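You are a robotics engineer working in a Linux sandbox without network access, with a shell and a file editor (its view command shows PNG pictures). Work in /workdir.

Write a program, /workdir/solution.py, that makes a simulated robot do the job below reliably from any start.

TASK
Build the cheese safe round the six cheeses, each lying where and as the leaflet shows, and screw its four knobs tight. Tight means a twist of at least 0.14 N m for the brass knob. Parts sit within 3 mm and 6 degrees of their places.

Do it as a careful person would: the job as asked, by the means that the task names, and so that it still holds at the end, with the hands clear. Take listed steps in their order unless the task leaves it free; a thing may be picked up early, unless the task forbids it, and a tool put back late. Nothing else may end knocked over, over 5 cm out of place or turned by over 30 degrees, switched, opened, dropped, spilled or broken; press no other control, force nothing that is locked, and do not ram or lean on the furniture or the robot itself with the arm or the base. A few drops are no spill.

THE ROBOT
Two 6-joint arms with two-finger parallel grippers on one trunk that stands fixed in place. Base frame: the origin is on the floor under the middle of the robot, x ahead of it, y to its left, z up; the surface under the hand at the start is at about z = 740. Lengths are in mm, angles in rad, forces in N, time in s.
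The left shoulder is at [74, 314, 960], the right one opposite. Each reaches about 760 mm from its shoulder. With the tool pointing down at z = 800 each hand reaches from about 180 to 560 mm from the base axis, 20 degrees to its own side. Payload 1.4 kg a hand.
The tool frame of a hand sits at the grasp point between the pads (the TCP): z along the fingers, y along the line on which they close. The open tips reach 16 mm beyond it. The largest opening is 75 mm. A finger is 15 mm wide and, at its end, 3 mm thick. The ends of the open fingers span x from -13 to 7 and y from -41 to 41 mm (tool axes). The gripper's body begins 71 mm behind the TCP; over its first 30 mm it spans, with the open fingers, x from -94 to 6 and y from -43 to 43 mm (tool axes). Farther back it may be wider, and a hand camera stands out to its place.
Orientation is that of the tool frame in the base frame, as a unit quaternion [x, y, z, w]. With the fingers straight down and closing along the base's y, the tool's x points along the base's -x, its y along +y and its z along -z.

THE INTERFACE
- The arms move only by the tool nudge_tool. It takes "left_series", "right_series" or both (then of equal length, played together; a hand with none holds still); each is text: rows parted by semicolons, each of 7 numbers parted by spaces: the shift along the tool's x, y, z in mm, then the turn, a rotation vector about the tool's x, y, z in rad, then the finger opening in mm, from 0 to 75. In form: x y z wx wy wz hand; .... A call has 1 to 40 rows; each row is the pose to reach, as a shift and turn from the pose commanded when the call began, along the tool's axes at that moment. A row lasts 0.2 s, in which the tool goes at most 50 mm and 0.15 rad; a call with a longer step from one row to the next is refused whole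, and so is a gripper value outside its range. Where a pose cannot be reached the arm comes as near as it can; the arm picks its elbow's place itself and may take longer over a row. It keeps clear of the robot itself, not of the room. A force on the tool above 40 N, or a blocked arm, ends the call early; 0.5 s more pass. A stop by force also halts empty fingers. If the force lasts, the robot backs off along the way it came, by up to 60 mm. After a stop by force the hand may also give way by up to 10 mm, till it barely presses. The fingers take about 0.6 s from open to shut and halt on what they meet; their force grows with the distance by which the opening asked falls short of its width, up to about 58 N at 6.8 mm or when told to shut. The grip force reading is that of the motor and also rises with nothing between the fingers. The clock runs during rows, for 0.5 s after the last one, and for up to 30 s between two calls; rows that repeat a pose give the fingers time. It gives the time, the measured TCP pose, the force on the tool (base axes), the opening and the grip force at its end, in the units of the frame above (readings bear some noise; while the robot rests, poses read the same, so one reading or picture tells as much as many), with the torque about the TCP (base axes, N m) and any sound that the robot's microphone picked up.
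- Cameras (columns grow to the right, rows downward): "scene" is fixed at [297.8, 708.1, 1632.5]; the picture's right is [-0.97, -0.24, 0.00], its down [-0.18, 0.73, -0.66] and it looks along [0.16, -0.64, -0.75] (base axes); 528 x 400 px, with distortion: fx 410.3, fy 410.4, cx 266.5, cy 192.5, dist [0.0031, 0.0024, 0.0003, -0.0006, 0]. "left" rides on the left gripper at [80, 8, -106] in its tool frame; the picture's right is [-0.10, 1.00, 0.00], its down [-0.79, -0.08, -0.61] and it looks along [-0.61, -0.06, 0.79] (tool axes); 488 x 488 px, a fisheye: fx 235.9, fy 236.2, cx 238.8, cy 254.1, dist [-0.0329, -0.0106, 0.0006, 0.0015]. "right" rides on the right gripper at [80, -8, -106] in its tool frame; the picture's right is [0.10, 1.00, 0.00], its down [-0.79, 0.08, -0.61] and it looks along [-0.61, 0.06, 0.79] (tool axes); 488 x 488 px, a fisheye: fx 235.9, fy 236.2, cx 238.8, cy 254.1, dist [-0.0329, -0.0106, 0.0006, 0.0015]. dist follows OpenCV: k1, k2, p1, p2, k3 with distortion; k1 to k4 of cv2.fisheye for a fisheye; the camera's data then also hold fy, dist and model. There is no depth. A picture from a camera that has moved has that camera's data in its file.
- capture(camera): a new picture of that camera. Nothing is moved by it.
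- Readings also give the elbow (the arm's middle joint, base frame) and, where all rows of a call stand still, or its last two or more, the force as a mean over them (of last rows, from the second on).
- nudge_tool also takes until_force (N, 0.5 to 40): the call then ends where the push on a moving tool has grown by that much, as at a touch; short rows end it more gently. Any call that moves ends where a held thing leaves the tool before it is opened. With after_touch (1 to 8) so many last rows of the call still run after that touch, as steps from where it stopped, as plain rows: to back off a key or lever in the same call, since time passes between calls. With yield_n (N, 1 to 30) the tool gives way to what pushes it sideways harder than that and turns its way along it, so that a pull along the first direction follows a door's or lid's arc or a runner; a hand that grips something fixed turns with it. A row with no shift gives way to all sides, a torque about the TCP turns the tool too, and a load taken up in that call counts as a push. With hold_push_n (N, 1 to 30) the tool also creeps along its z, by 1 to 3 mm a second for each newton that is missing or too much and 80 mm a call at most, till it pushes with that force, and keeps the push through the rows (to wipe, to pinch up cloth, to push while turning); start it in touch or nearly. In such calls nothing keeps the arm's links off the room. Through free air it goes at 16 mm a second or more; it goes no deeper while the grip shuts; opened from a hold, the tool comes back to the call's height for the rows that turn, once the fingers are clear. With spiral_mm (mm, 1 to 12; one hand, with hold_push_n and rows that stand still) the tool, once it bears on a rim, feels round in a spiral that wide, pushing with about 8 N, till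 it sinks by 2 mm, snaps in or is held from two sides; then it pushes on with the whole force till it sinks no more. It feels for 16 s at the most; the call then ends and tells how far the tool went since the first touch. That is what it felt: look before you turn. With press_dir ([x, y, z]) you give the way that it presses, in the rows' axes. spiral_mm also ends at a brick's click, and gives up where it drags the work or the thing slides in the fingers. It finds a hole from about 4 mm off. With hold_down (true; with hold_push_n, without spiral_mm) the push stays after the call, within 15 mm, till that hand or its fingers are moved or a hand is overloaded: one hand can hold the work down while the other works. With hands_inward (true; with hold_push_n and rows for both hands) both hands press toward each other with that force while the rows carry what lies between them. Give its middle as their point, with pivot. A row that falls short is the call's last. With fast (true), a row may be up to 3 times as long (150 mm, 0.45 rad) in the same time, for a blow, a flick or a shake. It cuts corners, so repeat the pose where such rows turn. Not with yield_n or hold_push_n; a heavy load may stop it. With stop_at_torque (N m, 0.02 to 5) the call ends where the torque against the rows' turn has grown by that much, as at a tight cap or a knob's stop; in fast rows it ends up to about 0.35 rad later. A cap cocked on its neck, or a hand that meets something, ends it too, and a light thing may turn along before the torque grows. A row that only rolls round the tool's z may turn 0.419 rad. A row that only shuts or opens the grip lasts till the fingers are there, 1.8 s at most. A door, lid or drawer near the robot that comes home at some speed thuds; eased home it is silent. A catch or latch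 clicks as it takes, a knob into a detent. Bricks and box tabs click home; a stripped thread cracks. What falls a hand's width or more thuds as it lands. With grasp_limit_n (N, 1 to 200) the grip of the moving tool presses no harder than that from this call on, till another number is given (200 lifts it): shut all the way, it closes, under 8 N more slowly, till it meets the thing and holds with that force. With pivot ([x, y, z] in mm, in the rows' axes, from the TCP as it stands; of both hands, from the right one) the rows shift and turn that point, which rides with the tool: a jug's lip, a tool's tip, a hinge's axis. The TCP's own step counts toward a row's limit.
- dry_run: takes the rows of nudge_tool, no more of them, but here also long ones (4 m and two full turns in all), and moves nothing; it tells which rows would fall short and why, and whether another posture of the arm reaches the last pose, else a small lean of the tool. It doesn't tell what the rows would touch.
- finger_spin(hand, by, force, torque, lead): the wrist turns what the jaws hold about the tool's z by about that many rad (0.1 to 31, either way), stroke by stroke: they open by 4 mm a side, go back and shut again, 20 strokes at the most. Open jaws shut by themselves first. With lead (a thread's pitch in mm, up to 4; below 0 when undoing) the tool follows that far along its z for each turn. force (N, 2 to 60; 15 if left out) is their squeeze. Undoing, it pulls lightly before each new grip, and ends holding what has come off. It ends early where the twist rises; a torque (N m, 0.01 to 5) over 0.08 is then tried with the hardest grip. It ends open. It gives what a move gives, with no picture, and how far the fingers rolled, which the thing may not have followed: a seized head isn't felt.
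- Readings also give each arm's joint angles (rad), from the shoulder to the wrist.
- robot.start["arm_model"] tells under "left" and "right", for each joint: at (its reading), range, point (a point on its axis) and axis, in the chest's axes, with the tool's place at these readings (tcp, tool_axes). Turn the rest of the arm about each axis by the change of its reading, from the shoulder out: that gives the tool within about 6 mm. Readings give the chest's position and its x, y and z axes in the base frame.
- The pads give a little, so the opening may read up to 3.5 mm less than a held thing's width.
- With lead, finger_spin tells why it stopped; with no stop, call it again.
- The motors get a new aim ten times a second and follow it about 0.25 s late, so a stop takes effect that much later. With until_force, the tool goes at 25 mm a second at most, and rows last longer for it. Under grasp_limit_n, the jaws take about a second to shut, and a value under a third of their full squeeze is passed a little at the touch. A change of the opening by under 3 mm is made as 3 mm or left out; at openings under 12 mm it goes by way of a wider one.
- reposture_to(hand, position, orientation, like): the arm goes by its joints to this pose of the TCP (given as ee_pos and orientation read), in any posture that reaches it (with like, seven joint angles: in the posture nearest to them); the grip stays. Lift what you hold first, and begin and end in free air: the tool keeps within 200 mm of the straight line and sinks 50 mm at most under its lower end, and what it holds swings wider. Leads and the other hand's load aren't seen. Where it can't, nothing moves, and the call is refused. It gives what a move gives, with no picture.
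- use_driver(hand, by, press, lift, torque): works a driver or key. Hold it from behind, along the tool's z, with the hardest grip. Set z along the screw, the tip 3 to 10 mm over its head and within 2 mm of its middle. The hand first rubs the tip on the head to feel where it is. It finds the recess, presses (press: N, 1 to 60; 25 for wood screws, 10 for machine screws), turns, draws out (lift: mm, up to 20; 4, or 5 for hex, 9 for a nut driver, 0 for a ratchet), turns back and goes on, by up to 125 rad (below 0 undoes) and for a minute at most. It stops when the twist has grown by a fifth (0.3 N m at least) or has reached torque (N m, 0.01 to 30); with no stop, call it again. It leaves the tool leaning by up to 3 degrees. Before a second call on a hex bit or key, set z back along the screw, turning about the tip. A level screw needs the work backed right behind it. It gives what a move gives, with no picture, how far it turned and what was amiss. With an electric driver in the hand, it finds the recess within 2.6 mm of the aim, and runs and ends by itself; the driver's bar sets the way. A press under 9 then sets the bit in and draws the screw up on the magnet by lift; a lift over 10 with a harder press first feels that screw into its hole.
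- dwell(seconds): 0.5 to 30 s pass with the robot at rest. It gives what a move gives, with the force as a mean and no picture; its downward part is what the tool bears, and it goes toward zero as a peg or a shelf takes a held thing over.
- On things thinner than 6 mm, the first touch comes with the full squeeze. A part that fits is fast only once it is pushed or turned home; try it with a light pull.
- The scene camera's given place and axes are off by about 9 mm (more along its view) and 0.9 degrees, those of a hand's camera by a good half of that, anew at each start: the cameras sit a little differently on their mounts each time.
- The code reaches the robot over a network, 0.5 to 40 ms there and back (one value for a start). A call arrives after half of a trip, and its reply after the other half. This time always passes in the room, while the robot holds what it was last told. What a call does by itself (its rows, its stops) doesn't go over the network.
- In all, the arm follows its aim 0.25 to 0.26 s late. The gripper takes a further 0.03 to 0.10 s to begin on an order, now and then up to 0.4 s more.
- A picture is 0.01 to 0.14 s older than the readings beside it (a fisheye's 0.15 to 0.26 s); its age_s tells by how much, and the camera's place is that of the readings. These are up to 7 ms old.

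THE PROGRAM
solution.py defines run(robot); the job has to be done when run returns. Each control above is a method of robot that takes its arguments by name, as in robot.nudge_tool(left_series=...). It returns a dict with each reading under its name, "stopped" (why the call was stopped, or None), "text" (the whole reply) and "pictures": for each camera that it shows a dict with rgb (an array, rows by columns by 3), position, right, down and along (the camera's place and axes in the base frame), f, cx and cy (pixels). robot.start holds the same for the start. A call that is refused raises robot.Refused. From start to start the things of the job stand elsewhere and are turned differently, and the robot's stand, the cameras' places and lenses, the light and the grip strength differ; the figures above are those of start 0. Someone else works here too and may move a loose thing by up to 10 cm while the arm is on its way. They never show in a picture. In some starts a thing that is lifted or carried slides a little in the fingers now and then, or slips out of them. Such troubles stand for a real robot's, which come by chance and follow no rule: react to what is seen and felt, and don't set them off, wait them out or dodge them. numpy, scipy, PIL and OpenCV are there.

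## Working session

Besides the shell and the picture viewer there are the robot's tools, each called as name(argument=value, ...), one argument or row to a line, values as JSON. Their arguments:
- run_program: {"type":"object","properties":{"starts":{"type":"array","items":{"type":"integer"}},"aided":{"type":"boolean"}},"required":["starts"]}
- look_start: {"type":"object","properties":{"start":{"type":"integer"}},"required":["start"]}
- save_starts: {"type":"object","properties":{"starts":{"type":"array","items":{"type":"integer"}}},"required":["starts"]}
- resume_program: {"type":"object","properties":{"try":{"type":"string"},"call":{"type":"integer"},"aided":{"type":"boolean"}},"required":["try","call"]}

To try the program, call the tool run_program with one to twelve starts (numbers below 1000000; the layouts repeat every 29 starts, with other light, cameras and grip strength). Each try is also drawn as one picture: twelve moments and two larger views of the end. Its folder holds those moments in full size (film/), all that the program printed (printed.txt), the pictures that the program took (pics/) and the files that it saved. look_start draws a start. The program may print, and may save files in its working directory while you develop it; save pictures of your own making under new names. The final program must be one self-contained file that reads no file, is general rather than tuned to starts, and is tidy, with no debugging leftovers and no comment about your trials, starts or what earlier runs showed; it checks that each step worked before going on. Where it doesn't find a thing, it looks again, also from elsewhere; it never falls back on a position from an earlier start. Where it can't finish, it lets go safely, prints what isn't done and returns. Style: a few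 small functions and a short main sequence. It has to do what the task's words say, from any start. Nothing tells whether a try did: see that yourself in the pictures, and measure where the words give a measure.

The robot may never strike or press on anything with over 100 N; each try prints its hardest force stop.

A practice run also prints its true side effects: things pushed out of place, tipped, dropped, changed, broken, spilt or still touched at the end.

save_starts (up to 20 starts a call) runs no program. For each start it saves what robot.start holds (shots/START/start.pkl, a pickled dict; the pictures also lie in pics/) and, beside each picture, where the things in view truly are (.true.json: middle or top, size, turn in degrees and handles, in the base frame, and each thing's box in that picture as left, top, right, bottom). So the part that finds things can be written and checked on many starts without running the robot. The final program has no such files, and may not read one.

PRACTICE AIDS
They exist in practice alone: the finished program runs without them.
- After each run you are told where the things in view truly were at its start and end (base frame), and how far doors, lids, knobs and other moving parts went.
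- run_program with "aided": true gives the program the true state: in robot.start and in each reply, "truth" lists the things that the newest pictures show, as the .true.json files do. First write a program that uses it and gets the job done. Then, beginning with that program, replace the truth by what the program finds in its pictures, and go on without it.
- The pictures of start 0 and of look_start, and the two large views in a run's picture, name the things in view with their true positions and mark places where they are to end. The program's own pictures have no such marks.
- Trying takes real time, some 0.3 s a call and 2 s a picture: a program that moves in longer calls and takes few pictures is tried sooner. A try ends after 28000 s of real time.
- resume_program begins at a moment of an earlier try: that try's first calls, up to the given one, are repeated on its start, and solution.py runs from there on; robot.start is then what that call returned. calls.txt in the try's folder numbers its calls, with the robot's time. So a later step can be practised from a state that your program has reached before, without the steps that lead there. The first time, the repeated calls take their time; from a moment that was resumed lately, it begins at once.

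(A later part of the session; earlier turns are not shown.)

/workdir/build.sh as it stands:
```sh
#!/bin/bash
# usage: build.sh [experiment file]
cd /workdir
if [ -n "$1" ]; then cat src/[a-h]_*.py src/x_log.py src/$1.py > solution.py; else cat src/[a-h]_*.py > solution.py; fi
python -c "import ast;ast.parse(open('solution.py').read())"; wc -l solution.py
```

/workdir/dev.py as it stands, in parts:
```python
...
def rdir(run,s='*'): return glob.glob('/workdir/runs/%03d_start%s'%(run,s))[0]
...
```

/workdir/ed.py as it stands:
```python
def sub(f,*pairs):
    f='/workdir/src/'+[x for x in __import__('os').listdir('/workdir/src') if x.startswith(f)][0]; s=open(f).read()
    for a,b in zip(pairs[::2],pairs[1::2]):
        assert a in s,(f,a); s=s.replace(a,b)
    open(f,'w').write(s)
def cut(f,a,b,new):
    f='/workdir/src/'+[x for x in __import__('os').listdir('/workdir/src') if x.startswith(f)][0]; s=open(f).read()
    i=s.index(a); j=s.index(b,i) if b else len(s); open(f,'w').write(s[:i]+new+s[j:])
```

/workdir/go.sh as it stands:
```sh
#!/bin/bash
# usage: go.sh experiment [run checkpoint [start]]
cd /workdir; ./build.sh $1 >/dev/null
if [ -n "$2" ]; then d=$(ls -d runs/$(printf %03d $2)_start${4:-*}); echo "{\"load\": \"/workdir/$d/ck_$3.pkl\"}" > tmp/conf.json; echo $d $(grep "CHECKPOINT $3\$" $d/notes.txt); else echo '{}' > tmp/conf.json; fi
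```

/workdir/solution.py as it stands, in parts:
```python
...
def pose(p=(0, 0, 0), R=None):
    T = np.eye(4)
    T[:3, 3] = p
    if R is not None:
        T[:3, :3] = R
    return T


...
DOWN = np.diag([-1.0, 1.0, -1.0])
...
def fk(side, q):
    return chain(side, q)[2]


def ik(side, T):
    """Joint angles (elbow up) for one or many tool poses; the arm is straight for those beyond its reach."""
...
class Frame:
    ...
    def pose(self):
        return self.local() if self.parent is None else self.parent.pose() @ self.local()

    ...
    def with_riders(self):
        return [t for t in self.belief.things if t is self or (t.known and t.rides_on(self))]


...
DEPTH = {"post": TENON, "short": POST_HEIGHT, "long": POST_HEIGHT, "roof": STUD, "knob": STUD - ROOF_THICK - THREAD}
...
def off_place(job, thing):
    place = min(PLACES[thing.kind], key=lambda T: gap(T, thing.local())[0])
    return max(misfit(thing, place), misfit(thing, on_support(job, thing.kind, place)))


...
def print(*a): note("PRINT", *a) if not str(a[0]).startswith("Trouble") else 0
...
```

```bash
cd /workdir && cat src/g_job.py
```

```text
# ---------------------------------------------------------------- the work place

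THREAD = 6.0  # how high a knob sits on its stud before it is turned
PLACES = {  # in the base's frame, in the leaflet's order
    "pyramid": [flat(0, 0, BASE_TOP)], "white": [flat(-52, 0, BASE_TOP)], "yellow": [flat(52, 0, BASE_TOP)],
    "shelf": [flat(0, 0, BASE_TOP)], "heart": [flat(-52, 0, BASE_TOP + SHELF_TOP)],
    "log": [flat(0, 0, BASE_TOP + SHELF_TOP)], "square": [flat(52, 0, BASE_TOP + SHELF_TOP)],
    "post": [flat(*corner, BASE_TOP, k * np.pi / 2) for k, corner in enumerate(CORNERS)],
    "short": [flat(x, 0, BASE_TOP, np.pi / 2) for x in (-100, 100)], "long": [flat(0, y, BASE_TOP) for y in (-75, 75)],
    "roof": [flat(0, 0, BASE_TOP + POST_HEIGHT)],
    "knob": [flat(*corner, BASE_TOP + POST_HEIGHT + ROOF_THICK + THREAD) for corner in CORNERS]}


class Job:
    """The arms, the things, the room round them, and how far the work has come."""

    def __init__(self, robot):
        self.belief = Belief()
        self.arms = self.left, self.right = [Arm(robot, self.belief, hand) for hand in SIDE]
        kinds = ("base", "roof", "shelf", "post rack", "panel rack", *CHEESES) + ("knob", "post") * 4 + PANELS * 2
        self.things = self.belief.things = [Frame(self.belief, kind) for kind in kinds]
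        self.base, self.roof, self.shelf, post_rack, self.rack = self.things[:5]
        for post, x in zip(self.all("post"), POST_SLOTS):
            post.put(post_rack, flat(x, 0, POST_RACK_TOP), spread(0.5, 0.5, 0.5, 0.7, 0.7, 2))
        for panel, y in zip(self.all("short") + self.all("long"), PANEL_SLOTS):
            panel.put(self.rack, flat(0, y, 6), spread(1, 0.5, 0.5, 1, 0.2, 0.3))
        self.slots = {t: [(t.parent, t.local())] for t in self.things if t.parent}
        self.table = self.fixed = self.site = self.rack_home = None
        self.unchecked, self.checks, self.askew, self.tight = set(), Counter(), set(), set()

    def all(self, *kinds):
        return [t for t in self.things if t.kind in kinds]

    def on_table(self):
        return [t for t in self.things if t.known and t.parent is None]

    def standing(self):
        return [t for t in self.belief.bodies() if t.parent not in self.arms]

    def missing(self):
        return [t for t in self.things if not t.known]

    def fallen(self):
        """The parts that have come to lie on their sides or on something, the uppermost first."""
        return sorted((t for t in self.on_table() if t.kind in PLACES
                       and (t.tilt() > UPRIGHT or t.pose()[2, 3] + t.shape.low[2] > TABLE + 3)), key=lambda t: -t.top())

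    def map_room(self, table):
        """Notes where the table is, and keeps the hands off the leaflet, the wall and the robot's shoulders."""
        x, y = np.moveaxis(GRID, 2, 0)
        tall = (~table & (x > np.percentile(x[table], 35))) | (np.hypot(x - 65, np.abs(y) - 300) < 66)
        self.table = self.belief.table = table
        self.fixed = np.int16(np.kron(np.where(tall, 1100, TABLE), np.ones((int(CELL),) * 2)))

    def terrain(self, *without, built=False):
        """The room without some things; if asked, with the safe as it will stand once it is built."""
        bodies = [(t.shape, t.pose()) for t in self.standing() if t not in without]
        return Terrain(self.fixed, bodies + [(self.roof.shape, self.site @ PLACES["roof"][0])] * built)

    def go(self, arm, T):
        arm.follow(route(arm, T, self.terrain()))
        note("  LAG", arm.lag()) if np.linalg.norm(arm.lag()) > 7 else 0
        arm.check_lag()

    def park(self, arm):
        if gap(arm.pose(), parking(arm))[0] > 30:
            self.go(arm, parking(arm))

    def make_way(self, arm):
        self.park(self.right if arm is self.left else self.left)

    def catch_up(self):
        """Sets the arms' models back to the present after work on older pictures."""
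        for arm in self.arms:
            arm.read(arm.reply)


def parking(arm):
    return pose((300, 500 * arm.side, 1010), tool_frame(0.5 * arm.side, 0.2))


# ---------------------------------------------------------------- looking

VIEWS = (((420, 60, 1070), -9, 30, 0), ((400, 170, 1020), -50, 25, 10), ((340, 60, 990), 14, 8, -8),
         ((330, 330, 1010), 6, 10, 0), ((440, 380, 1010), -6, 32, 0), ((390, 430, 1000), -75, 15, 20))
SPOTS = [(x, y, TABLE) for x in (270, 480, 680) for y in (-100, 150, -350, 400)]


def sweep(arm, T):
    """Goes to a pose high over the table."""
    arm.follow(np.linspace(ik(arm.side, arm.aim), arm.joints_for(T), 20))


def overview(arm):
    for (x, y, z), yaw, tilt, lean in VIEWS:
        frame = tool_frame(yaw * arm.side * DEG, tilt * DEG, lean * arm.side * DEG)
        sweep(arm, pose((x, y * arm.side - 40, z), frame))
        yield arm.look()
    sweep(arm, parking(arm))


def calibrate(job, pictures):
    """Learns the errors of one arm and its camera from how its pictures show the fingers and the base."""
    parts = pictures[0].arm.parts
    best_fit(pictures[0].recall(), parts, 12, 0.8)
    for picture in pictures:
        find([job.base], [picture], 0.5, sigma=lying(30, 8))
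        if job.base.known:
            return [best_fit(picture.recall(), parts + [job.base], 8) for picture in pictures]
    raise Hopeless("the base is nowhere to be seen")


def survey(job):
    """Photographs the table with both hands, calibrates them on the base, and finds the things."""
    sweep(job.left, parking(job.left))
    right, left = list(overview(job.right)), list(overview(job.left))
    calibrate(job, right)
    calibrate(job, left)
    for picture in right:
        best_fit(picture.recall(), [job.base], 8)
    for least, *kinds in (0.5, "roof", "shelf"), (0.5, "post rack"), (0.5, "panel rack"), (0.62, *SMALL), (0.55, *SMALL):
        find([t for t in job.missing() if t.kind in kinds], right + left, least)
    job.map_room(Overhead(right + left).table_top(job.on_table()))
    job.site = job.base.pose()
    job.catch_up()
    note("MISSING", [t.kind for t in job.missing()])


def view(job, spot, count, far):
    """Moves the handier arm to look at a spot from several sides, and gives a picture from each."""
    tools = np.array([pose(spot, tool_frame(yaw * DEG, tilt * DEG)) @ pose((-24, 0, -far))
                      for yaw in range(0, 360, 20) for tilt in range(-15, 46, 15)])
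    terrain, eyes = job.terrain(), tools[:, :3] @ (80, 0, -106, 1)
    slant = np.abs(np.linalg.norm(unit(eyes - spot)[:, :2], axis=1) - 0.5) + (eyes[:, 0] < TRUNK[1, 0] + 10)
    blind = np.exp(-terrain.clearance(np.linspace(eyes, spot + 15 * EZ, 40, axis=1)[:, :33]) / 8)
    costs = {arm: awkwardness(arm, tools, 75, 0, terrain) + 2 * slant + 3 * (blind + bool(arm.held)) for arm in job.arms}
    arm, cost = min(costs.items(), key=lambda option: option[1].min())
    job.make_way(arm)
    for _ in range(count):
        if np.isfinite(cost.min()):
            job.go(arm, tools[cost.argmin()])
            cost += 2 * np.exp(-np.sum((eyes - eyes[cost.argmin()]) ** 2, 1) / 150 ** 2)
            yield arm.look()


def seats(job, thing):
    """Where a thing belongs, as pairs of what it stands in and its pose there."""
    options = job.slots.get(thing, []) + [(job.base, T) for T in PLACES.get(thing.kind, [])]
    return [(parent, T) for parent, T in options if parent.known]


def adopt(job, thing):
    """Notes what a found thing stands on, if it is upright on the table, in its slot or about in its place."""
    for parent, seat in seats(job, thing) + [(None, flat(*thing.pose()[:2, 3], TABLE - thing.shape.low[2]))]:
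        T = inv(parent.pose()) @ thing.pose() if parent else thing.pose()
        x, y, z = apply(inv(seat), T[:3, 3])
        lean = np.clip(T[2, 1], -0.13, 0.13) * (parent is job.rack)  # as far as a slot allows
        near = abs(x) < (30 if thing.kind in PANELS else 10) and abs(y) < 10 and -10 < z < 4
        if near and thing.tilt() < UPRIGHT + abs(lean) / 2:
            local = flat(*T[:2, 3], seat[2, 3], yaw_of(T)) @ pose(R=rot(lean * EX))
            return thing.put(parent, local, lying(1, 1.5))


def look_for(job, thing, spot, close):
    """Looks for a thing round a spot, from afar or from close by, and tells whether it was found."""
    def guesses(overhead, thing, count):
        former = [thing.pose()] * close + thing.trail + [parent.pose() @ T for parent, T in seats(job, thing)]
        far = np.where(job.table, np.linalg.norm(GRID - spot[:2], axis=2), np.inf)
        if thing.kind in PANELS:
            new = panel_guesses(thing, pictures, spot)
        elif thing.trail and thing.kind in PLACES:
            new = overhead.anywhere(thing, 4 if thing.kind == "knob" else 3, far < (60 if close else 280))
            if not close and np.allclose(spot[:2], thing.trail[-1][:2, 3]):  # it may lie on something of its own colour
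                count, reach = (90, 85) if thing.kind in SMALL else (20, 200)
                new += overhead.anywhere(thing, count, (overhead.ground > TABLE) * np.exp(-(far / reach) ** 2))
        else:
            new = overhead.standing(thing, count)
        return new + [Guess(T, spread(3, 3, 2, 3, 3, 4), 0.03) for T in former]
    pictures, far = [], 85 + np.ptp(thing.shape.box, axis=0).max() / 2 if close else 217
    jostled = [t for t in job.all(*PANELS) if t.parent is job.rack and job.rack.known and thing.kind in PANELS]
    for panel in jostled:
        panel.loosen(spread(2, 0, 0, 3, 0, 0))
    for picture in view(job, spot, 5 if close and thing.kind == "log" else 2 + (close or thing.kind in PANELS), far):
        fit(picture, picture.arm.parts + jostled + [t for t in job.on_table() if t is not thing])
        pictures.append(picture)
    checkpoint(job, "look#")
    find([thing], pictures, 0.5 if close else 0.35, guesses)
    snap(pictures[-1].recall(), [thing] * thing.known + pictures[-1].arm.parts) if pictures else 0
    job.catch_up()
    note("SEARCH", thing.kind, np.round(spot), "close" * close, *[brief(thing.pose()), thing.tilt() / DEG] * thing.known)
    return thing.known


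def search(job, thing):
    """Looks for a missing thing: where it was last, and then all over the table."""
    last = [np.append(T[:2, 3], heights(job.standing())[cells(T[:3, 3])]) for T in thing.trail[::-1]]
    others = sorted(np.array(SPOTS), key=lambda spot: np.linalg.norm(spot - (last + SPOTS)[0]))
    for spot in last + others + last:
        if look_for(job, thing, spot, False) and look_for(job, thing, thing.middle(), True):
            return adopt(job, thing)
    raise Hopeless("the %s is nowhere to be seen" % thing.kind)


def match_up(picture, thing, *others, enough=0.68):
    """Fits things to a picture, allowing that the first has shifted; tells how well it and its riders matched."""
    arm, belief, group = picture.arm, thing.belief, thing.with_riders()
    loose = thing.parent if "rack" in str(getattr(thing.parent, "kind", "")) else thing
    sigma, jolts = lying(6, 4), np.random.default_rng(0).normal(size=(7, 6)) * np.c_[[0, 1, 1, 1, 2, 2, 2]]
    if thing is arm.held:
        swing, sink = np.r_[0 * EY, EY], np.r_[-(arm.pose() @ PADS)[2, :3], 0 * EY]
        sigma = spread(4, 0.3, 4, 0.5, 5, 0.5)
        jolts = [k * swing for k in (0, 1.5, -1.5, 3, -3, 5, -5)] + [k * sink for k in (2, 4, 6)]
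    hidden = edges_in_view(picture, group) < (40 if thing.kind in PANELS else 15)
    tries = 1 if group[1:] else 11 if thing is arm.held and thing.kind in LIFT else 4  # before a fair match will do
    mean, cov, results = belief.mean, belief.cov, []
    for jolt in (None, *jolts):
        belief.mean, belief.cov, start = mean, cov, 0 * mean
        if results:
            loose.loosen(sigma * np.maximum(1, np.abs(jolt)))
            belief.loosen(arm.slack, 2 * arm.SLACK * (thing is not arm.held))
            start[loose.index] = jolt * sigma
        scores = fit(picture, [thing, *others], 9 if results else 7, jolt=start)
        match = 0.5 if hidden else overall([scores[t] for t in group if t in scores])
        results.append((match - 0.08 * bool(results), belief.mean, belief.cov, len(results), scores))
        if hidden or max(result[0] for result in results) > min(enough, 1 if len(results) < tries else 0.52):
            break
    match, belief.mean, belief.cov, width, scores = max(results, key=lambda result: result[0])
    if match < 0.3:
        belief.mean, belief.cov = mean, cov
    note("  see", arm.hand, "%.2f:" % match, *["%s %.2f/%d" % (t.kind, *v) for t, v in scores.items()], "WIDE%d %.2f" % (width, results[0][0]) if width else "", "HIDDEN" * bool(hidden))
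    return match


def observe(arm, thing, *others):
    picture = arm.look()
    match = match_up(picture, thing, *others, *arm.parts)
    snap(picture, [thing, *others, *arm.parts])
    return match


def give_up_on(thing):
    thing.lose()
    raise Trouble("the %s is not where it should be" % thing.kind)


def glance(job, picture):
    """Notices if something nearby, which the picture should show well, has gone from its place."""
    belief, eye = job.belief, picture.arm.camera.pose()[:3, 3]
    for thing in job.on_table():
        group = thing.with_riders()
        if not thing.losses and np.linalg.norm(thing.middle() - eye) < 330 and edges_in_view(picture, group) > 25:
            saved = belief.mean, belief.cov
            thing.loosen(lying(2, 2))
            match = overall(fit(picture, group).values())
            belief.mean, belief.cov = saved
            note("  glance", thing.kind, match, edges_in_view(picture, group)) if match < 0.4 else 0
            if match < 0.2:
                give_up_on(thing)


# ---------------------------------------------------------------- choosing how to move a thing

Move = namedtuple("Move", "cost arm grasp goal")
DETOUR = 9.0  # what it costs to set a thing down on the way and take it anew


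def alike(kind, T):
    """All poses in which a thing looks the same as in this one."""
    n = TURNS.get(kind, 2)
    return np.array([T @ flat(0, 0, 0, 2 * np.pi * k / n) for k in range(n)])


def goals_of(job, kind):
    return np.concatenate([alike(kind, job.site @ place) for place in PLACES[kind]])


def plan_move(job, thing, goals, penalty=0.0, rise=None):
    """The easiest arm, grasp and goal by which to move a thing in one go."""
    terrain, grasps, best = job.terrain(thing), grasps_for(thing), Move(np.inf, None, None, None)
    for arm in job.arms:
        take = grasps.taking(arm, thing.pose(), terrain)
        usable = grasps.only(np.isfinite(take))
        before = take[np.isfinite(take)] + np.reshape(penalty, (-1, 1)) + np.zeros((len(goals), 1))
        bound = before + in_parts(lambda part: usable.leaving(arm, part[:, None], rise=rise), goals)
        for chunk in np.array_split(np.argsort(bound, None), bound.size // 100 + 1):
            k, g = np.unravel_index(chunk, bound.shape) if bound.size else ([], [])
            if not len(k) or bound[k[0], g[0]] + 0.4 > best.cost or np.isinf(bound[k[0], g[0]]):
                break
            cost = before[k, g] + usable.only(g).leaving(arm, goals[k], terrain, rise)
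< truncated lines 292-346 >
...le(cost[best], len(rests)) + 12 * tilt + 10 * (tilt > 0.8) * top_ahead


# ---------------------------------------------------------------- taking and leaving

PADS = pose(10 * EZ, rot(-35 * DEG * EY))  # what a held thing turns about; z is the camera's line of sight


def hover(job, arm, thing, grasp):
    """Brings the open fingers over a thing, and takes a close look at it."""
    root = thing if thing.parent in (None, job.base) else thing.parent
    arm.opening = grasp.width + 2 * FINGER_GAP
    for _ in range(3):
        before = thing.pose()
        job.go(arm, retreat(arm, before @ grasp.pick, max(35, thing.top() - (before @ grasp.pick)[2, 3] + 32)))
        root.loosen(lying(2, 2))
        if thing.kind in PANELS:
            thing.loosen(spread(1.5, 0.3, 0, 2, 0, 0))
        picture = arm.look()
        match = match_up(picture, thing, *[t for t in root.with_riders() if t is not thing], *arm.parts)
        snap(picture, root.with_riders() + arm.parts)
        if match < 0.36:
            give_up_on(min(root, thing, key=lambda t: t.losses))
        if thing.kind == "post" and thing.losses and thing.tilt() < UPRIGHT and (k := grooves_turn(picture, thing)):
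            thing.put(thing.parent, thing.local() @ flat(0, 0, 0, k * np.pi / 2), lying(1, 1.5))
            raise Trouble("a post's grooves face another way than it seemed")
        glance(job, picture)
        note("  moved", brief(inv(before) @ thing.pose()))
        if gap(before @ grasp.pick, thing.pose() @ grasp.pick)[0] < 7:
            break


def raise_edge(job, arm, panel, grasp):
    """Raises a lying panel's edge on the lower finger till it lies along the pads, and gives the pose it then has."""
    lean, turn = min(((rotvec((T @ grasp.pick @ inv(grasp.held))[:3, :3]), T) for T in HALF_TURNS), key=lambda o: o[0] @ o[0])
    hinge = pose(2 * panel.shape.middle - grasp.held[:3, 3])
    poses = np.array([panel.pose() @ turn @ hinge @ pose(R=rot(part * lean)) @ inv(hinge) for part in (1, 0.75, 0.5)])
    raised = poses[np.argmin(awkwardness(arm, poses @ grasp.held, arm.opening, 0, job.terrain(panel)) + (4, 2, 0))]
    note("  under", brief(inv(panel.pose() @ grasp.pick) @ arm.pose()), arm.lag(), "raise", gap(raised, panel.pose() @ turn)[1] / DEG, "of", np.linalg.norm(lean) / DEG)
    snap(arm.look(), [panel])
    arm.line(raised @ grasp.held, 4)
    panel.put(None, raised, np.zeros(6))
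    snap(arm.look(), [panel])
    return raised


def pick(job, move, thing):
    """Takes a thing up, and looks how it lies in the hand."""
    if move.arm is None:
        raise Trouble("the %s is out of reach" % thing.kind)
    arm, grasp = move.arm, move.grasp
    note("PICK", thing.kind, move.cost, arm.hand, "tilt", np.arcsin(-(thing.pose() @ grasp.pick)[2, 0]) / DEG, "w", grasp.width, brief(thing.pose())[:2], thing.tilt() / DEG, "->", brief(move.goal), np.arccos(move.goal[2, 2] * .99999) / DEG, np.arcsin(-(move.goal @ grasp.pick)[2, 0]) / DEG)
    job.make_way(arm)
    hover(job, arm, thing, grasp)
    before, racked = thing.pose(), thing.parent is job.rack
    arm.line(before @ grasp.pick)
    if racked and thing.tilt() > 3 * DEG:
        before, grasp = flat(*before[:3, 3], yaw_of(before)), grasp._replace(pick=grasp.held)
        arm.line(before @ grasp.pick, 4)
    arm.settle(before @ grasp.pick)
    if thing.kind in PANELS and grasp.width > 8:
        before, grasp = raise_edge(job, arm, thing, grasp), grasp._replace(pick=grasp.held, width=8)
    off = inv(arm.pose()) @ before @ grasp.pick
    note("  at grasp", brief(off), "lag", arm.lag())
    arm.grip(FORCE[thing.kind])
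    note("  grip", arm.width, arm.reply[arm.hand + "_grip_force"], arm.lag())
    low = arm.pose()
    if not 0.6 * grasp.width - 2 < arm.width < grasp.width + 6:
        arm.blocked.append(low)
        give_up_on(thing)
    slip = twist(np.array([off[0, 3], 0, off[2, 3], 0, rotvec(off[:3, :3])[1], 0]))
    sigma = spread(1.2, 0.5, 0.25, 1, 1.5, 1) if thing.kind in SMALL else spread(1.5, 0.5, 1.5, 1, 2, 1)
    thing.put(arm, slip @ inv(grasp.held), sigma * (3 if thing.tilt() > UPRIGHT else 1), PADS).trail = [before]
    arm.held, arm.held_width = thing, arm.width
    job.askew.discard(thing)
    arm.line(shifted(low, LIFT.get(thing.kind, 8) * EZ), 6)
    arm.line(retreat(arm, shifted(low, LIFT.get(thing.kind, 8) * EZ), 25))
    if racked and observe(arm, *job.rack.with_riders()) < 0.45 and not arm.has_dropped():
        arm.line(low, 6)
        arm.held, arm.blocked = None, arm.blocked + [low]
        thing.put(job.rack, inv(job.rack.pose()) @ before, spread(3, 0.5, 0.5, 1, 0.2, 0.3))
        raise Trouble("the rack came up with the panel")
    observe(arm, thing)
    note("  in hand", job.belief.mean[thing.index] / spread(1, 1, 1, 1, 1, 1), "lag", arm.lag(), arm.width, arm.reply[arm.hand + "_grip_force"])
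    return arm


def holding(arm, goal, height=0.0):
    """The tool pose that holds the thing in the hand at some height over its goal."""
    return shifted(goal, height * EZ) @ inv(arm.held.local())


def check_hold(job, arm, parent, local):
    """Looks at the held thing, which may have slid in the fingers, and at the place where it is to be set."""
    thing, group = arm.held, parent.with_riders() if parent else []
    if arm.has_dropped():
        raise Trouble("the %s has slipped out of the fingers" % thing.kind)
    thing.loosen(spread(0.4, 0.1, 0.1 if thing.kind in SMALL else 0.4, 0.1, 0.4, 0.1))
    picture = arm.look()
    match = match_up(picture, thing, *arm.parts)
    if not parent:
        glance(job, picture)
    elif edges_in_view(picture, group) > 30 and match_up(picture, *group) < 0.25:
        snap(picture, [thing, *group, *arm.parts])
        give_up_on(parent)
    snap(picture, [thing, *group, *arm.parts])
    if np.any(np.abs(job.belief.mean[thing.index]) > spread(4, 4, 4, 4, 4, 4)):
        tool = holding(arm, parent.pose() @ local if parent else local)
        if np.isinf(awkwardness(arm, tool[None], arm.width + 6, 10, job.terrain())[0]):
            raise Trouble("the %s has slid too far in the fingers" % thing.kind)
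    return match


def release(arm, parent, local, sigma):
    """Lets go of a thing that has come to rest about at this pose, draws the hand back and looks at it."""
    thing, arm.held = arm.held, None
    thing.put(parent, local, sigma)
    arm.open(arm.width + (7 if parent else 14))
    arm.line(retreat(arm, arm.pose(), max(35, thing.top() - arm.pose()[2, 3] + 28)))
    if thing.tilt() > UPRIGHT:
        thing.lose()
    elif observe(arm, thing, *[t for t in (parent.with_riders() if parent else []) if t is not thing]) < 0.3:
        give_up_on(thing)
    note("  left at", brief(inv(local) @ thing.local()))


def lay(job, arm, parent, local):
    """Sets the held thing down on the table (no parent) or, with more care, on the base."""
    def goal():
        return parent.pose() @ local if parent else local
    thing, drift = arm.held, np.zeros(3)
    job.go(arm, holding(arm, goal(), DROP.get(thing.kind, 35) + 12 if parent else 30))
    check_hold(job, arm, parent, local)
    if thing.kind in LIFT:  # a post or panel may hang higher or lower than it seems
        height, press = (15, 5) if thing.kind in PANELS else (5, 2.5)
        arm.line(holding(arm, local, height + 1), 8)
        arm.settle(holding(arm, local, height), 0.5, 4)
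        arm.sink(press)
        note("  down", brief(inv(goal()) @ thing.pose()), "lag", arm.lag())
        return release(arm, None, shifted(local, (thing.pose() - local)[:3, 3] * (1, 1, 0)), lying(3, 2))
    arm.line(holding(arm, goal(), 5), 8)
    if parent:
        arm.settle(holding(arm, goal(), 4))
        check_hold(job, arm, parent, local)
    for allowed in (0.8, 1.1, np.inf):
        arm.settle(holding(arm, shifted(goal(), -0.5 * drift), 2.5), 0.5, 4)
        note("  over", brief(inv(goal()) @ thing.pose()))
        arm.nudge(-3.8 * EZ, step=2)
        drift = (thing.pose() - goal())[:3, 3] * (1, 1, 0)
        note("  down", brief(inv(goal()) @ thing.pose()), "lag", arm.lag(), "tool", brief(inv(goal()) @ arm.pose()))
        if not parent or np.linalg.norm(drift) < allowed:
            break
        arm.nudge(3.8 * EZ)
    T = inv(goal()) @ thing.pose()
    release(arm, parent, local @ flat(*T[:2, 3], 0, yaw_of(T)), lying(1.2, 2))


def set_aside(job, thing, goals, keep_free=False):
    """Moves a thing to a free spot on the table from which it can go on to one of its goals; rights it if it fell."""
    stops, cost = stopovers(job, thing, goals, keep_free)
    if thing.tilt() > UPRIGHT and thing.kind not in PANELS:
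        most = thing.tilt() + (0.1 if thing.kind in SMALL else 0.8)
        stops, cost = tipped(thing, stops, cost, [tipping_axis(thing.pose())], most)
    move = plan_move(job, thing, stops, cost, 30)
    lay(job, pick(job, move, thing), None, move.goal)


def put_down(job, arm):
    """Frees a hand by setting what it holds on the table."""
    thing, hold = arm.held, inv(arm.held.local())
    axes = [hold[:3, 1], -hold[:3, 1], tipping_axis(thing.trail[-1])]
    stops, cost = tipped(thing, *stopovers(job, thing, goals_of(job, thing.kind)), axes, 3.1)
    terrain = job.terrain()
    for some in np.array_split(np.argsort(cost + awkwardness(arm, stops @ hold, 0, 30)), len(stops) // 400 + 1):
        total = cost[some] + awkwardness(arm, stops[some] @ hold, arm.width + 14, 30, terrain)
        if np.isfinite(total.min()):
            note("PUT DOWN", thing.kind, brief(stops[some[total.argmin()]]))
            job.make_way(arm)
            return lay(job, arm, None, stops[some[total.argmin()]])
    raise Trouble("there is no place to set down the " + thing.kind)


# ---------------------------------------------------------------- getting over troubles

def draw_back(job, arm):
    """Takes a hand up into free air, and notes whether it still holds its thing."""
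    if arm.held and not arm.has_dropped():
        arm.grip(FORCE[arm.held.kind])
    if arm.has_dropped():
        arm.held.lose(-arm.overrun)
        arm.held = None
    if not arm.held and arm.opening == 0:
        arm.open(arm.width + 10)
    terrain, cloud = job.terrain(), hand_cloud(arm.width)
    if arm.held:
        cloud = np.vstack([cloud, apply(arm.held.local(), arm.held.shape.cloud)])
    tools = np.array([shifted(arm.pose(), h * EZ) if arm.held else above(arm.pose(), h) for h in range(0, 141, 10)])
    clear = (terrain.clearance(placed(cloud, tools), 8) > 2) | (arm.reach(tools) < 0.03)
    if clear.argmax() or np.linalg.norm(arm.lag()) > 8:
        arm.line(tools[max(clear.argmax(), 1)], 6)


def drags(job, panel, terrain):
    """Spots on a fallen panel, shifts by which to draw them, and what it would then cost to take the panel.

    A steep panel is drawn upright by its top edge; a lying one till it juts out over an edge, for a finger to get under.
    """
    def level(shift):
        return apply(toppled(panel.shape, shifted(start, shift), ground)[-1], panel.shape.middle)[2]
    start, grasps, ground = panel.pose(), grasps_for(panel), heights([t for t in job.standing() if t is not panel])
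    if panel.tilt() < 37 * DEG:
        top = PANEL_HEIGHT * start[:3, 2]
        yield start[:3, 3] + top + 3 * EZ, np.append(-top[:2], max(PANEL_HEIGHT - 8 - top[2], 0)), 0
    for shift in np.vstack([disc(far, n=12) for far in (15, 30, 45, 60, 80)]) @ np.eye(2, 3):
        way = placed(panel.shape.cloud, np.array([shifted(start, t * shift) for t in (0.4, 0.7, 1)]))
        if abs(start[2, 1]) > 0.9 and terrain.clearance(way, -4).min() and abs(level(shift + 15 * unit(shift)) - level(0)) < 3:
            take = min(grasps.taking(arm, shifted(start, shift), terrain).min() for arm in job.arms)
            yield panel.middle() + 4 * EZ, shift, take + np.linalg.norm(shift) / 40


def plan_drag(job, panel):
    """The arm, the tool pose and the shift that make a fallen panel clearly easier to take, if any do."""
    terrain, best = job.terrain(panel), Move(taking_cost(job, panel) - 5, None, None, None)
    for spot, shift, take in drags(job, panel, terrain) if best.cost > 4 and panel.tilt() > UPRIGHT else ():
        tools = np.array([pose(spot, tool_frame(yaw * DEG, tilt * DEG)) @ pose((-6, 0, -16))
                          for yaw in range(0, 360, 8) for tilt in range(0, 46, 9)])
        uneven = 40 * np.abs(tools[:, :3, 1] @ panel.pose()[:3, 1])
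        for arm in job.arms:
            cost = take + uneven + sum(awkwardness(arm, T, 24, 30, terrain) for T in (tools, shifted(tools, shift))) / 2
            best = min(best, Move(cost.min(), arm, tools[cost.argmin()], shift), key=lambda move: move.cost)
    return best


def drag(job, panel, move):
    """Draws a panel along under the fingertips, after a close look at it."""
    arm, before = move.arm, panel.middle()
    note("DRAG", arm.hand, move.goal, move.cost, panel.tilt() / DEG)
    arm.opening = 24.0
    job.make_way(arm)
    job.go(arm, shifted(move.grasp, 35 * EZ))
    panel.loosen(lying(2, 2))
    if observe(arm, panel) < 0.36:
        give_up_on(panel)
    tool = shifted(move.grasp, panel.middle() - before + 4 * EZ)
    arm.line(tool, 7)
    arm.settle(tool)
    arm.sink(3)
    snap(arm.look(), [panel])
    goal = shifted(arm.pose(), move.goal)
    arm.nudge(move.goal, step=4)
    for _ in range(2):
        arm.nudge(arm.miss(goal)[0] * (0.6, 0.6, 0), step=4)
    note("  dragged", arm.miss(goal)[0], arm.lag(), arm.reply[arm.hand + "_wrist_force"])
    snap(arm.look(), [panel])
    panel.lose(move.goal)
    arm.line(shifted(arm.pose(), 40 * EZ), 6)


def recover(job):
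    """Finds what is lost, frees the hands, and sets what has fallen upright on the table."""
    for _ in range(16):
        if job.missing():
            search(job, job.missing()[0])
        elif job.left.held or job.right.held:
            put_down(job, job.left if job.left.held else job.right)
        elif job.fallen():
            thing = job.fallen()[0]
            if thing.kind in PANELS and (move := plan_drag(job, thing)).arm:
                drag(job, thing, move)
            else:
                make_room(job, thing)
                set_aside(job, thing, goals_of(job, thing.kind))
        else:
            return
    raise Hopeless("a fallen part can't be set upright")


def report(job, trouble):
    """Tells of a trouble, after which all that stands on the base has to be checked again."""
    print("Trouble:", trouble)
    job.unchecked.update(job.things)


def persist(job, step, *args):
    """Carries out a step; after a trouble, puts things right and tries anew."""
    for attempt in range(8):
        try:
            for arm in job.arms if attempt else ():
                draw_back(job, arm)
            recover(job)
            return step(job, *args)
        except (Trouble, job.left.robot.Refused) as trouble:
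            note("TROUBLE", trouble)
            report(job, trouble)
    raise Hopeless("a step failed time and again")
```

```bash
cd /workdir && export OMP_NUM_THREADS=1 && python - <<'E'
from ed import sub
sub('a', "DOWN = np.diag([-1.0, 1.0, -1.0])\n", "DOWN = np.diag([-1.0, 1.0, -1.0])\nWRIST = (-44.0, 0.0, -166.3)  # in the tool's frame\n")
sub('a', "pose(p + R @ (-44.0, 0, -166.3), R @ DOWN)", "pose(p - R @ DOWN @ WRIST, R @ DOWN)")
sub('a', "wrist = T[..., :3, 3] - 44.0 * x - 166.3 * z - (60, 300 * side, 960)", "wrist = T[..., :3, :] @ (*WRIST, 1) - (60, 300 * side, 960)")
sub('h', """    job.unchecked.difference_update(things)
    for thing, match""", """    job.unchecked.difference_update(things)
    walled_in = any(t.kind in DEPTH for t in job.base.with_riders())
    for thing, match""")
sub('h', "off_place(job, thing) > min(2.2 + 0.2 * job.checks[thing], 2.8):", "off_place(job, thing) > (3.2 if walled_in else min(2.2 + 0.2 * job.checks[thing], 2.8)):")
E
./build.sh x2 && python - <<'E'
import sys; sys.path.insert(0,'/workdir')
import solution as S, numpy as np
q=np.array([0.3,0.4,1.2,0.2,1.4,0.5])
for side in (1,-1):
    T=S.fk(side,q); print(S.ik(side,T)-q, T[:3,3])
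E
grep -n "def wrist_cloud" -A45 src/f_plan.py
```

```text
2756 solution.py
[ 0.  0. -0.  0.  0. -0.] [ 608.05   79.12 1165.14]
[ 0.  0. -0.  0.  0. -0.] [ 608.05  -79.12 1165.14]
179:def wrist_cloud(arm, tools):
180-    """For each tool pose, points under the wrist's motor, which stands out away from the shoulder."""
181-    wrists = tools[:, :3] @ (*WRIST, 1)
182-    outward = unit(np.cross(tools[:, :3, 2], np.cross(EZ, wrists - (60, 300 * arm.side, 0))))
183-    return (wrists + 45 * outward)[:, None] + np.vstack([-30 * EZ, disc(25, n=10) @ np.eye(2, 3) - 15 * EZ])
184-
185-
186-def above(tools, by):
187-    """Poses drawn back from grasps: upward along the pads, and a little along the fingers."""
188-    return shifted(tools, by * unit(EZ - tools[..., :3, 1] * tools[..., 2:3, 1] - 0.8 * tools[..., :3, 2]))
189-
190-
191-def retreat(arm, T, by):
192-    """The pose drawn back from a grasp by this much, or as far as the arm reaches."""
193-    tools = np.array([above(T, part * by) for part in np.linspace(0.1, 1, 10)])
194-    return tools[max(np.minimum.accumulate(arm.reach(tools) > 0.03).sum() - 1, 0)]
195-
196-
197-def awkwardness(arm, tools, opening, rise, terrain=None):
198-    """A cost for each tool pose that grows near the arm's limits and near obstacles; infinite where it won't do."""
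199-    margin = np.min([arm.reach(T) for T in (tools, shifted(tools, rise * EZ), above(tools, 35))], 0)
200-    cost = np.where(margin > 0.05, 0.15 / np.maximum(margin, 0.05), np.inf)
201-    for T in arm.blocked:
202-        cost += 4 * (np.linalg.norm((tools - T)[..., :3, :] * (200, 200, 200, 1), axis=(-1, -2)) < 130)
203-    if terrain:
204-        fits = np.isfinite(cost)
205-        cloud = hand_cloud(np.broadcast_to(opening, cost.shape)[fits])
206-        room = np.min([terrain.clearance(placed(cloud, T), HAND_SAG) for T in (tools[fits], above(tools[fits], 20))], 0)
207-        free = (room > 0) & (terrain.clearance(wrist_cloud(arm, tools[fits])) >= 7)
208-        cost[fits] += np.where(free, 8 / np.maximum(room, 1), np.inf)
209-    return cost
210-
211-
212-def arm_balls(arm, q):
213-    """Centres of balls of 50 mm radius that cover an arm and its hand."""
214-    points, axes, T = arm.links_at(q)
215-    hand = [(-44, 0, -125), (-44, 0, -75), (-10, 0, -30), (25, 0, -125), (85, 0, -120)]
216-    return np.vstack([link_balls(points, axes)[0], apply(T, hand)])
217-
218-
219-def path_room(arm, path, terrain):
220-    """The least clearance along a path, as a share of what is wanted there; less is wanted near its ends."""
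221-    tools, cloud = np.array([arm.links_at(q)[2] for q in path]), hand_cloud(max(arm.width, arm.opening))
222-    if arm.held:
223-        cloud = np.vstack([cloud, apply(arm.held.local(), arm.held.shape.cloud)])
224-    P = placed(cloud, tools)
```

```bash
cd /workdir && sed -n 288,350p src/g_job.py; cat fake.py | head -80
```

```text
            k, g = np.unravel_index(chunk, bound.shape) if bound.size else ([], [])
            if not len(k) or bound[k[0], g[0]] + 0.4 > best.cost or np.isinf(bound[k[0], g[0]]):
                break
            cost = before[k, g] + usable.only(g).leaving(arm, goals[k], terrain, rise)
            if cost.min() < best.cost:
                best = Move(cost.min(), arm, usable.only(g[cost.argmin()]), goals[k[cost.argmin()]])
    return best


def least_distance(distance, thing, poses):
    """The least value of a map under a thing, for each pose."""
    cloud = np.vstack([thing.shape.cloud * (k, k, 0) for k in (1, 0.5)])
    return distance[cells(placed(cloud[np.unique(cloud // 12, axis=0, return_index=True)[1]], poses))].min(-1)


def onward_cost(job, thing, stops, goals):
    """What it would cost to bring a thing from each of some places to one of its goals."""
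    def cost(part):
        free = grasps.taking(arm, part) + leave
        best = np.argsort(free)[:, :4]
        return np.minimum(free.min(1) + 20, (grasps.only(best).taking(arm, part, later) + leave[best]).min(1))
    terrain, later, grasps, least = job.terrain(thing), job.terrain(thing, built=True), GRASPS[thing.kind], 60.0
    for arm in job.arms:
        leave = np.minimum(np.min([grasps.leaving(arm, goal, terrain) for goal in goals], 0), 30)
        least = np.minimum(least, in_parts(cost, stops))
    return least


def stopovers(job, thing, goals, keep_free=False):
    """Free places on the table for a thing, and how ill each suits it on its way to one of its goals."""
    kind, spots, taken = thing.kind, GRID[::7, ::7], covered([t for t in job.on_table() if t is not thing]) | keep_free
    room = np.minimum(distances(job.table) - 5, distances(~taken))
    yaws = np.arange(0, 2 * np.pi / TURNS.get(kind, 2) - 0.1, np.pi / 6)
    stops = np.array([flat(x, y, TABLE - thing.shape.low[2], yaw)
                      for x, y in spots[(room[cells(spots)] > 25) & (spots[..., 0] < 640)] for yaw in yaws])
    stops = stops[in_parts(lambda part: least_distance(room, thing, part), stops) > (15 if kind in SMALL else 25)]
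    stops = stops[np.argsort(np.linalg.norm((2 * stops - thing.pose() - goals[0])[:, :2, 3], axis=1))[:480 * len(yaws)]]
    stops = np.random.default_rng(0).permutation(stops)[:160 * len(yaws)]
    if not len(stops):
        raise Trouble("there is no room on the table for the " + kind)
    cost = onward_cost(job, thing, stops, goals) + 60 / np.clip(least_distance(room, thing, stops), 20, 60)
    cost += np.linalg.norm(stops[:, :2, 3] - goals[0, :2, 3], axis=1) / 300
    stops = np.array([alike(kind, T) for T in stops])
    return stops.reshape(-1, 4, 4), np.repeat(cost, stops.shape[1])


def tipping_axis(T):
    """The axis of its own about which a thing in this pose has been tipped."""
    return unit(np.cross(T[2, :3], EZ)) if T[2, 2] > -0.96 else EY


def tipped(thing, stops, cost, axes, most):
    """The best places, also with the thing tipped about axes of its own: a hand may not turn far enough to right it."""
    best, angles = np.argsort(cost)[:480], np.arange(0, most, np.pi / (14 if thing.kind in SMALL else 2))
    rests = [inv(resting(thing.shape)) @ resting(thing.shape, rot(angle * axis)) for axis in axes for angle in angles]
    poses = np.concatenate([stops[best] @ rest for rest in rests])
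    tilt = np.arccos(np.clip(poses[:, 2, 2], -1, 1))
    top_ahead = 1 + poses[:, 0, 2]  # what stays on its side is easiest to right with its top toward the robot
    return poses, np.tile(cost[best], len(rests)) + 12 * tilt + 10 * (tilt > 0.8) * top_ahead


# ---------------------------------------------------------------- taking and leaving

"""Offline dry run of the planning with perfect arms: python fake.py run start [checkpoint]"""
import dev,sys,time
from dev import *
G=vars(dev); LOG=[]
class R:
    class Refused(Exception): pass
def play(moves,rest=1,**o):
    for arm,aims in moves.items():
        last=arm.aim
        for T in aims:
            d,a=gap(last,T); last=T
            assert d<=(150 if o.get('fast') else 50) and a<=(.45 if o.get('fast') else .15),(d,a)
            if leeway(ik(arm.side,T))<-.01 or gap(fk(arm.side,ik(arm.side,T)),T)[0]>1: raise Trouble('FAKE out of reach %.2f'%leeway(ik(arm.side,T)))
        G['simt']+=.2*(len(aims)+rest)+.5
        arm.aim=aims[-1]; w=arm.opening or getattr(arm,'want',21)
        arm.set_reading(ik(arm.side,arm.aim),w); arm.reply={arm.hand+'_moment':[0,0,.3],arm.hand+'_grip_force':0,arm.hand+'_wrist_force':[0,0,0]}
    if 'stop_at_torque' in o: G['simt']+=100; return True
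    return False
def observe(arm,thing,*o): return .8
real_reach=dev.hover
def hover(job,arm,thing,g):
    real_reach(job,arm,thing,g); arm.want=g.width
real_screw=dev.screw
def screw(job,knob):
    for a in job.arms: a.want=21
    real_screw(job,knob)
def search(job,t):
    T=t.trail[-1]; t.put(None,flat(*T[:2,3],TABLE-t.shape.low[2],yaw_of(T)) if T[2,2]>.7 else T,lying(1,1))
def note(*a):
    if str(a[0]).split()[0] in('PICK','TROUBLE','trouble','site','PULL','RACK','SCREW','NOT','SEARCH'): LOG.append(' '.join(str(round(float(x),1) if isinstance(x,(float,np.floating)) else x) for x in a))
class P:
    def __init__(s,a): s.arm=a
Arm.look=lambda s:P(s)
G.update(glance=lambda *a:0,match_up=lambda *a,**k:.8,snap=lambda *a:0,STIFFNESS=1e9,check_hold=lambda *a:.8,play=play,observe=observe,hover=hover,screw=screw,note=note,checkpoint=lambda *a:0,print=lambda *a:0,simt=0,search=search)
def dry(run,s,name='survey'):
    job=ck(run,name,s); LOG.clear(); G['simt']=0; t=time.time()
    job.__dict__.setdefault("rack", job.things[4])
    for a in job.arms: a.robot=R; a.__dict__.setdefault('blocked',[])
    for th in job.missing(): print('missing',th.kind); job.things.remove(th)
    try:
        if name=='survey': dev.bring_base(job)
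        dev.build(job); dev.finish(job); dev.stand_clear(job); res='ok'
    except Hopeless as e: res='FAILED %s'%e
    picks=[l.split() for l in LOG if l.startswith('PICK')]
    print(s,res,'picks',len(picks),'sim %d cpu %d MB %d'%(G['simt'],time.time()-t,__import__('resource').getrusage(0).ru_maxrss//1024),[l for l in LOG if l.startswith(('site','PULL'))],[l[5:] for l in LOG if l.startswith(('RACK','SCREW'))],sorted({l for l in LOG if l.lower().startswith('trouble')}),flush=True)
    return job
if __name__=='__main__':
    for s in sys.argv[2].split(','):
        dry(int(sys.argv[1]),int(s))
        if len(sys.argv)>3: print('\n'.join(LOG))
```

```bash
cd /workdir && export OMP_NUM_THREADS=1 && time python fake.py 50 0,24 2>&1 | cut -c1-700 | tail -8; cat tmp/pt.py | head -40; cat src/x2.py
```

```text
0 ok picks 27 sim 1595 cpu 121 MB 299 ['site [685.2  12.2 740.    0.    0.   -4.3] 436.7 -> [428. -58. 740.   0.   0.  90.] 73.2 678', 'PULL 3 (np.int64(98), np.int64(4)) 3.0', 'site [530.9 -29.9 740.    0.    0.   52.3] 134.2 -> [428. -22. 740.   0.   0.  90.] 72.4 627', 'PULL 5 (np.int64(116), np.int64(4)) 1.5', 'site [428. -22. 740.   0.   0.  90.] 60.9 -> [428. -22. 740.   0.   0.  90.] 60.9 677'] ['21.4 19.1 [-0. 35. 50.] l -89 6', ' left 130 30.0', ' left 230 0.0', ' right 220 0.0', ' right 140 30.0', '56.0 5.9 [0. 0. 0.] l -11 6', '0.0 0.0'] []
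24 ok picks 25 sim 1478 cpu 123 MB 299 ['site [623.8  14.9 740.   -0.   -0.   93.1] 245.6 -> [372.  32. 740.   0.   0.  90.] 49.1 1213', 'PULL 5 (np.int64(62), np.int64(100)) 2.9', 'site [372.  32. 740.   0.   0.  90.] 42.3 -> [372.  32. 740.   0.   0.  90.] 42.3 1213'] ['14.7 10.6 [ 12. -12.  20.] l -7 6', ' right 230 0.0', ' left 220 10.0', ' right 200 10.0', ' left 230 0.0', '2.4 2.4'] []
import sys,re,time; sys.path.insert(0,'/workdir')
from rp import *
import solution as S
S.note=lambda *a:0
def signs(pic,post):
    out=[]; C=pic.arm.camera.pose()
    for k in range(4):
        T=post.pose()@flat(0,0,0,k*np.pi/2)
        P=apply(T,np.array([[(x,y,z) for y in (-9,0,9)] for x,z in [(10,110)]+[(13,z) for z in range(30,110,12)]],float))
        l=tone(pic.colours(pic.project(apply(inv(C),P))))[...,0]; d=l@(.5,-1,.5)
        f=unit(C[:3,3]-P[3,1])@T[:3,0]
        out.append('%5.2f %s'%(d[0],'[%5.2f f%.2f]'%(np.median(d[1:]),f) if f>.05 else ' '*13))
    return ' | '.join(out)
for s in map(int,sys.argv[1:]):
    N=open(rdir(50,s)+'/notes.txt').read().split('\n'); num=lambda l:int(l[1:5]); R=None; c=0
    for i,l in enumerate(N):
        m=re.search(r'CHECKPOINT (post\d+)',l)
        if not m or 'PICK post' not in N[i+1] or c>4: continue
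        c+=1
        if R is None: R=Replay(50,s,m.group(1))
        job=R.job=ck(50,m.group(1),s)
        xy=np.array(re.search(r'\[([-\d. ]+)\]',N[i+1][12:]).group(1).split(),float)
        thing=min(job.all('post'),key=lambda t:np.linalg.norm(t.pose()[:2,3]-xy))
        hv=next(num(x) for x in N[i:] if '  moved' in x)
        pic=R.pic(hv); root=thing.parent or thing; root.loosen(lying(2,2)); S.match_up(pic,thing,*pic.arm.parts)
        T=thing.pose(); par=thing.parent
        print('%2d'%s,hv,signs(pic,thing))
def experiment(robot, job):
    stage = json.load(open("/workdir/tmp/conf.json")).get("load", "ck_none.pkl").split("ck_")[-1][:-4]
    if job is None:
        job = Job(robot); survey(job); checkpoint(job, "survey")
    for arm in job.arms:
        arm.robot = robot; arm.reply = robot.start if stage != "none" else arm.reply
    try:
        if stage in ("none", "survey", "cleared"):
            bring_base(job); checkpoint(job, "based")
        build(job)
        finish(job)
        note("ALL DONE")
    except Hopeless as trouble:
        note("NOT DONE", trouble); checkpoint(job, "failed")
    stand_clear(job)
    for t in job.things:
        if t.parent is job.base: note("final", t.kind, brief(t.local()))
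real	4m6.369s
user	3m51.081s
sys	0m0.938s
```

```bash
cd /workdir && export OMP_NUM_THREADS=1 && sed -i "s/print('%2d'%s,hv,signs(pic,thing))/print('%2d'%s,hv,S.grooves_turn(pic,thing))/" tmp/pt.py && time python tmp/pt.py 27 0 23 2>&1 | tail -20; grep -n "def grooves_turn" -A16 src/d_find.py
```

```text
27 372 0
27 401 0
27 433 0
27 466 0
27 591 3
 0 402 0
 0 432 0
 0 463 0
 0 494 0
23 356 0
23 399 0
23 430 0
23 502 0
233:def grooves_turn(picture, post):
234-    """By how many quarters a standing post is turned beyond what is believed, going by the dark notches in its top."""
235-    eye, sides = inv(picture.arm.camera.pose()), np.array([post.pose() @ flat(0, 0, 0, k * np.pi / 2) for k in range(4)])
236-    P = placed(np.array([(10, y, POST_HEIGHT) for y in (-9, 0, 9)]), eye @ sides)
237-    notched = np.clip(tone(picture.colours(picture.project(P)))[..., 0] @ (0.5, -1, 0.5), 0, 1)
238-    notched[np.linalg.norm(P[:, 1], axis=1).argmax()] = 0.5  # the stud hides the far side
239-    return np.argmax(notched + np.roll(notched, -1))
240-
241-
242-def try_pose(thing, guess, pictures):
243-    """Fits a thing from a guessed pose in the pictures that show it best, and tells how well it matched."""
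244-    T, group, worth = guess.pose, thing.with_riders(), []
245-    thing.put(None, T, guess.sigma, flat(*apply(T, thing.shape.middle)[:2], T[2, 3], yaw_of(T)))
246-    for picture in pictures:
247-        far = np.linalg.norm(picture.recall().arm.camera.pose()[:3, 3] - T[:3, 3])
248-        worth.append(edges_in_view(picture, group) / far ** 2)
249-    best = [pictures[i] for i in np.argsort(worth)[::-1][:3 if pictures[5:] else 5] if worth[i] > 0]
real	0m6.973s
user	0m4.887s
sys	0m0.195s
```

```bash
cd /workdir && df -h . | tail -1 && ls -d */049_* 2>/dev/null | head -2; python -c "
from dev import rdir
print(rdir(49,0) if 0 else '')" ; ls | head -80 | tr '\n' ' '; ./go.sh x2; cat tmp/conf.json; cp -r src tmp/src_051
```

```text
/dev/vda        252G  5.2G   77G   7% /
runs/049_start0
runs/049_start1

ba.py bias.py boot.py build.sh det.py dev.py dev0.py dims.py ed.py ev.py fake.py fake2.py fit2.py fit3.py fit4.py fit5.py fitarm.py go.sh insp.py kin.py lay.py mon.sh moved.py ms.py notes.txt old pics rep.sh rp.py runs shots show.sh solution.py src start0 study.py study2.py sv.py sv2.py tmp tools.py z.py {}
```

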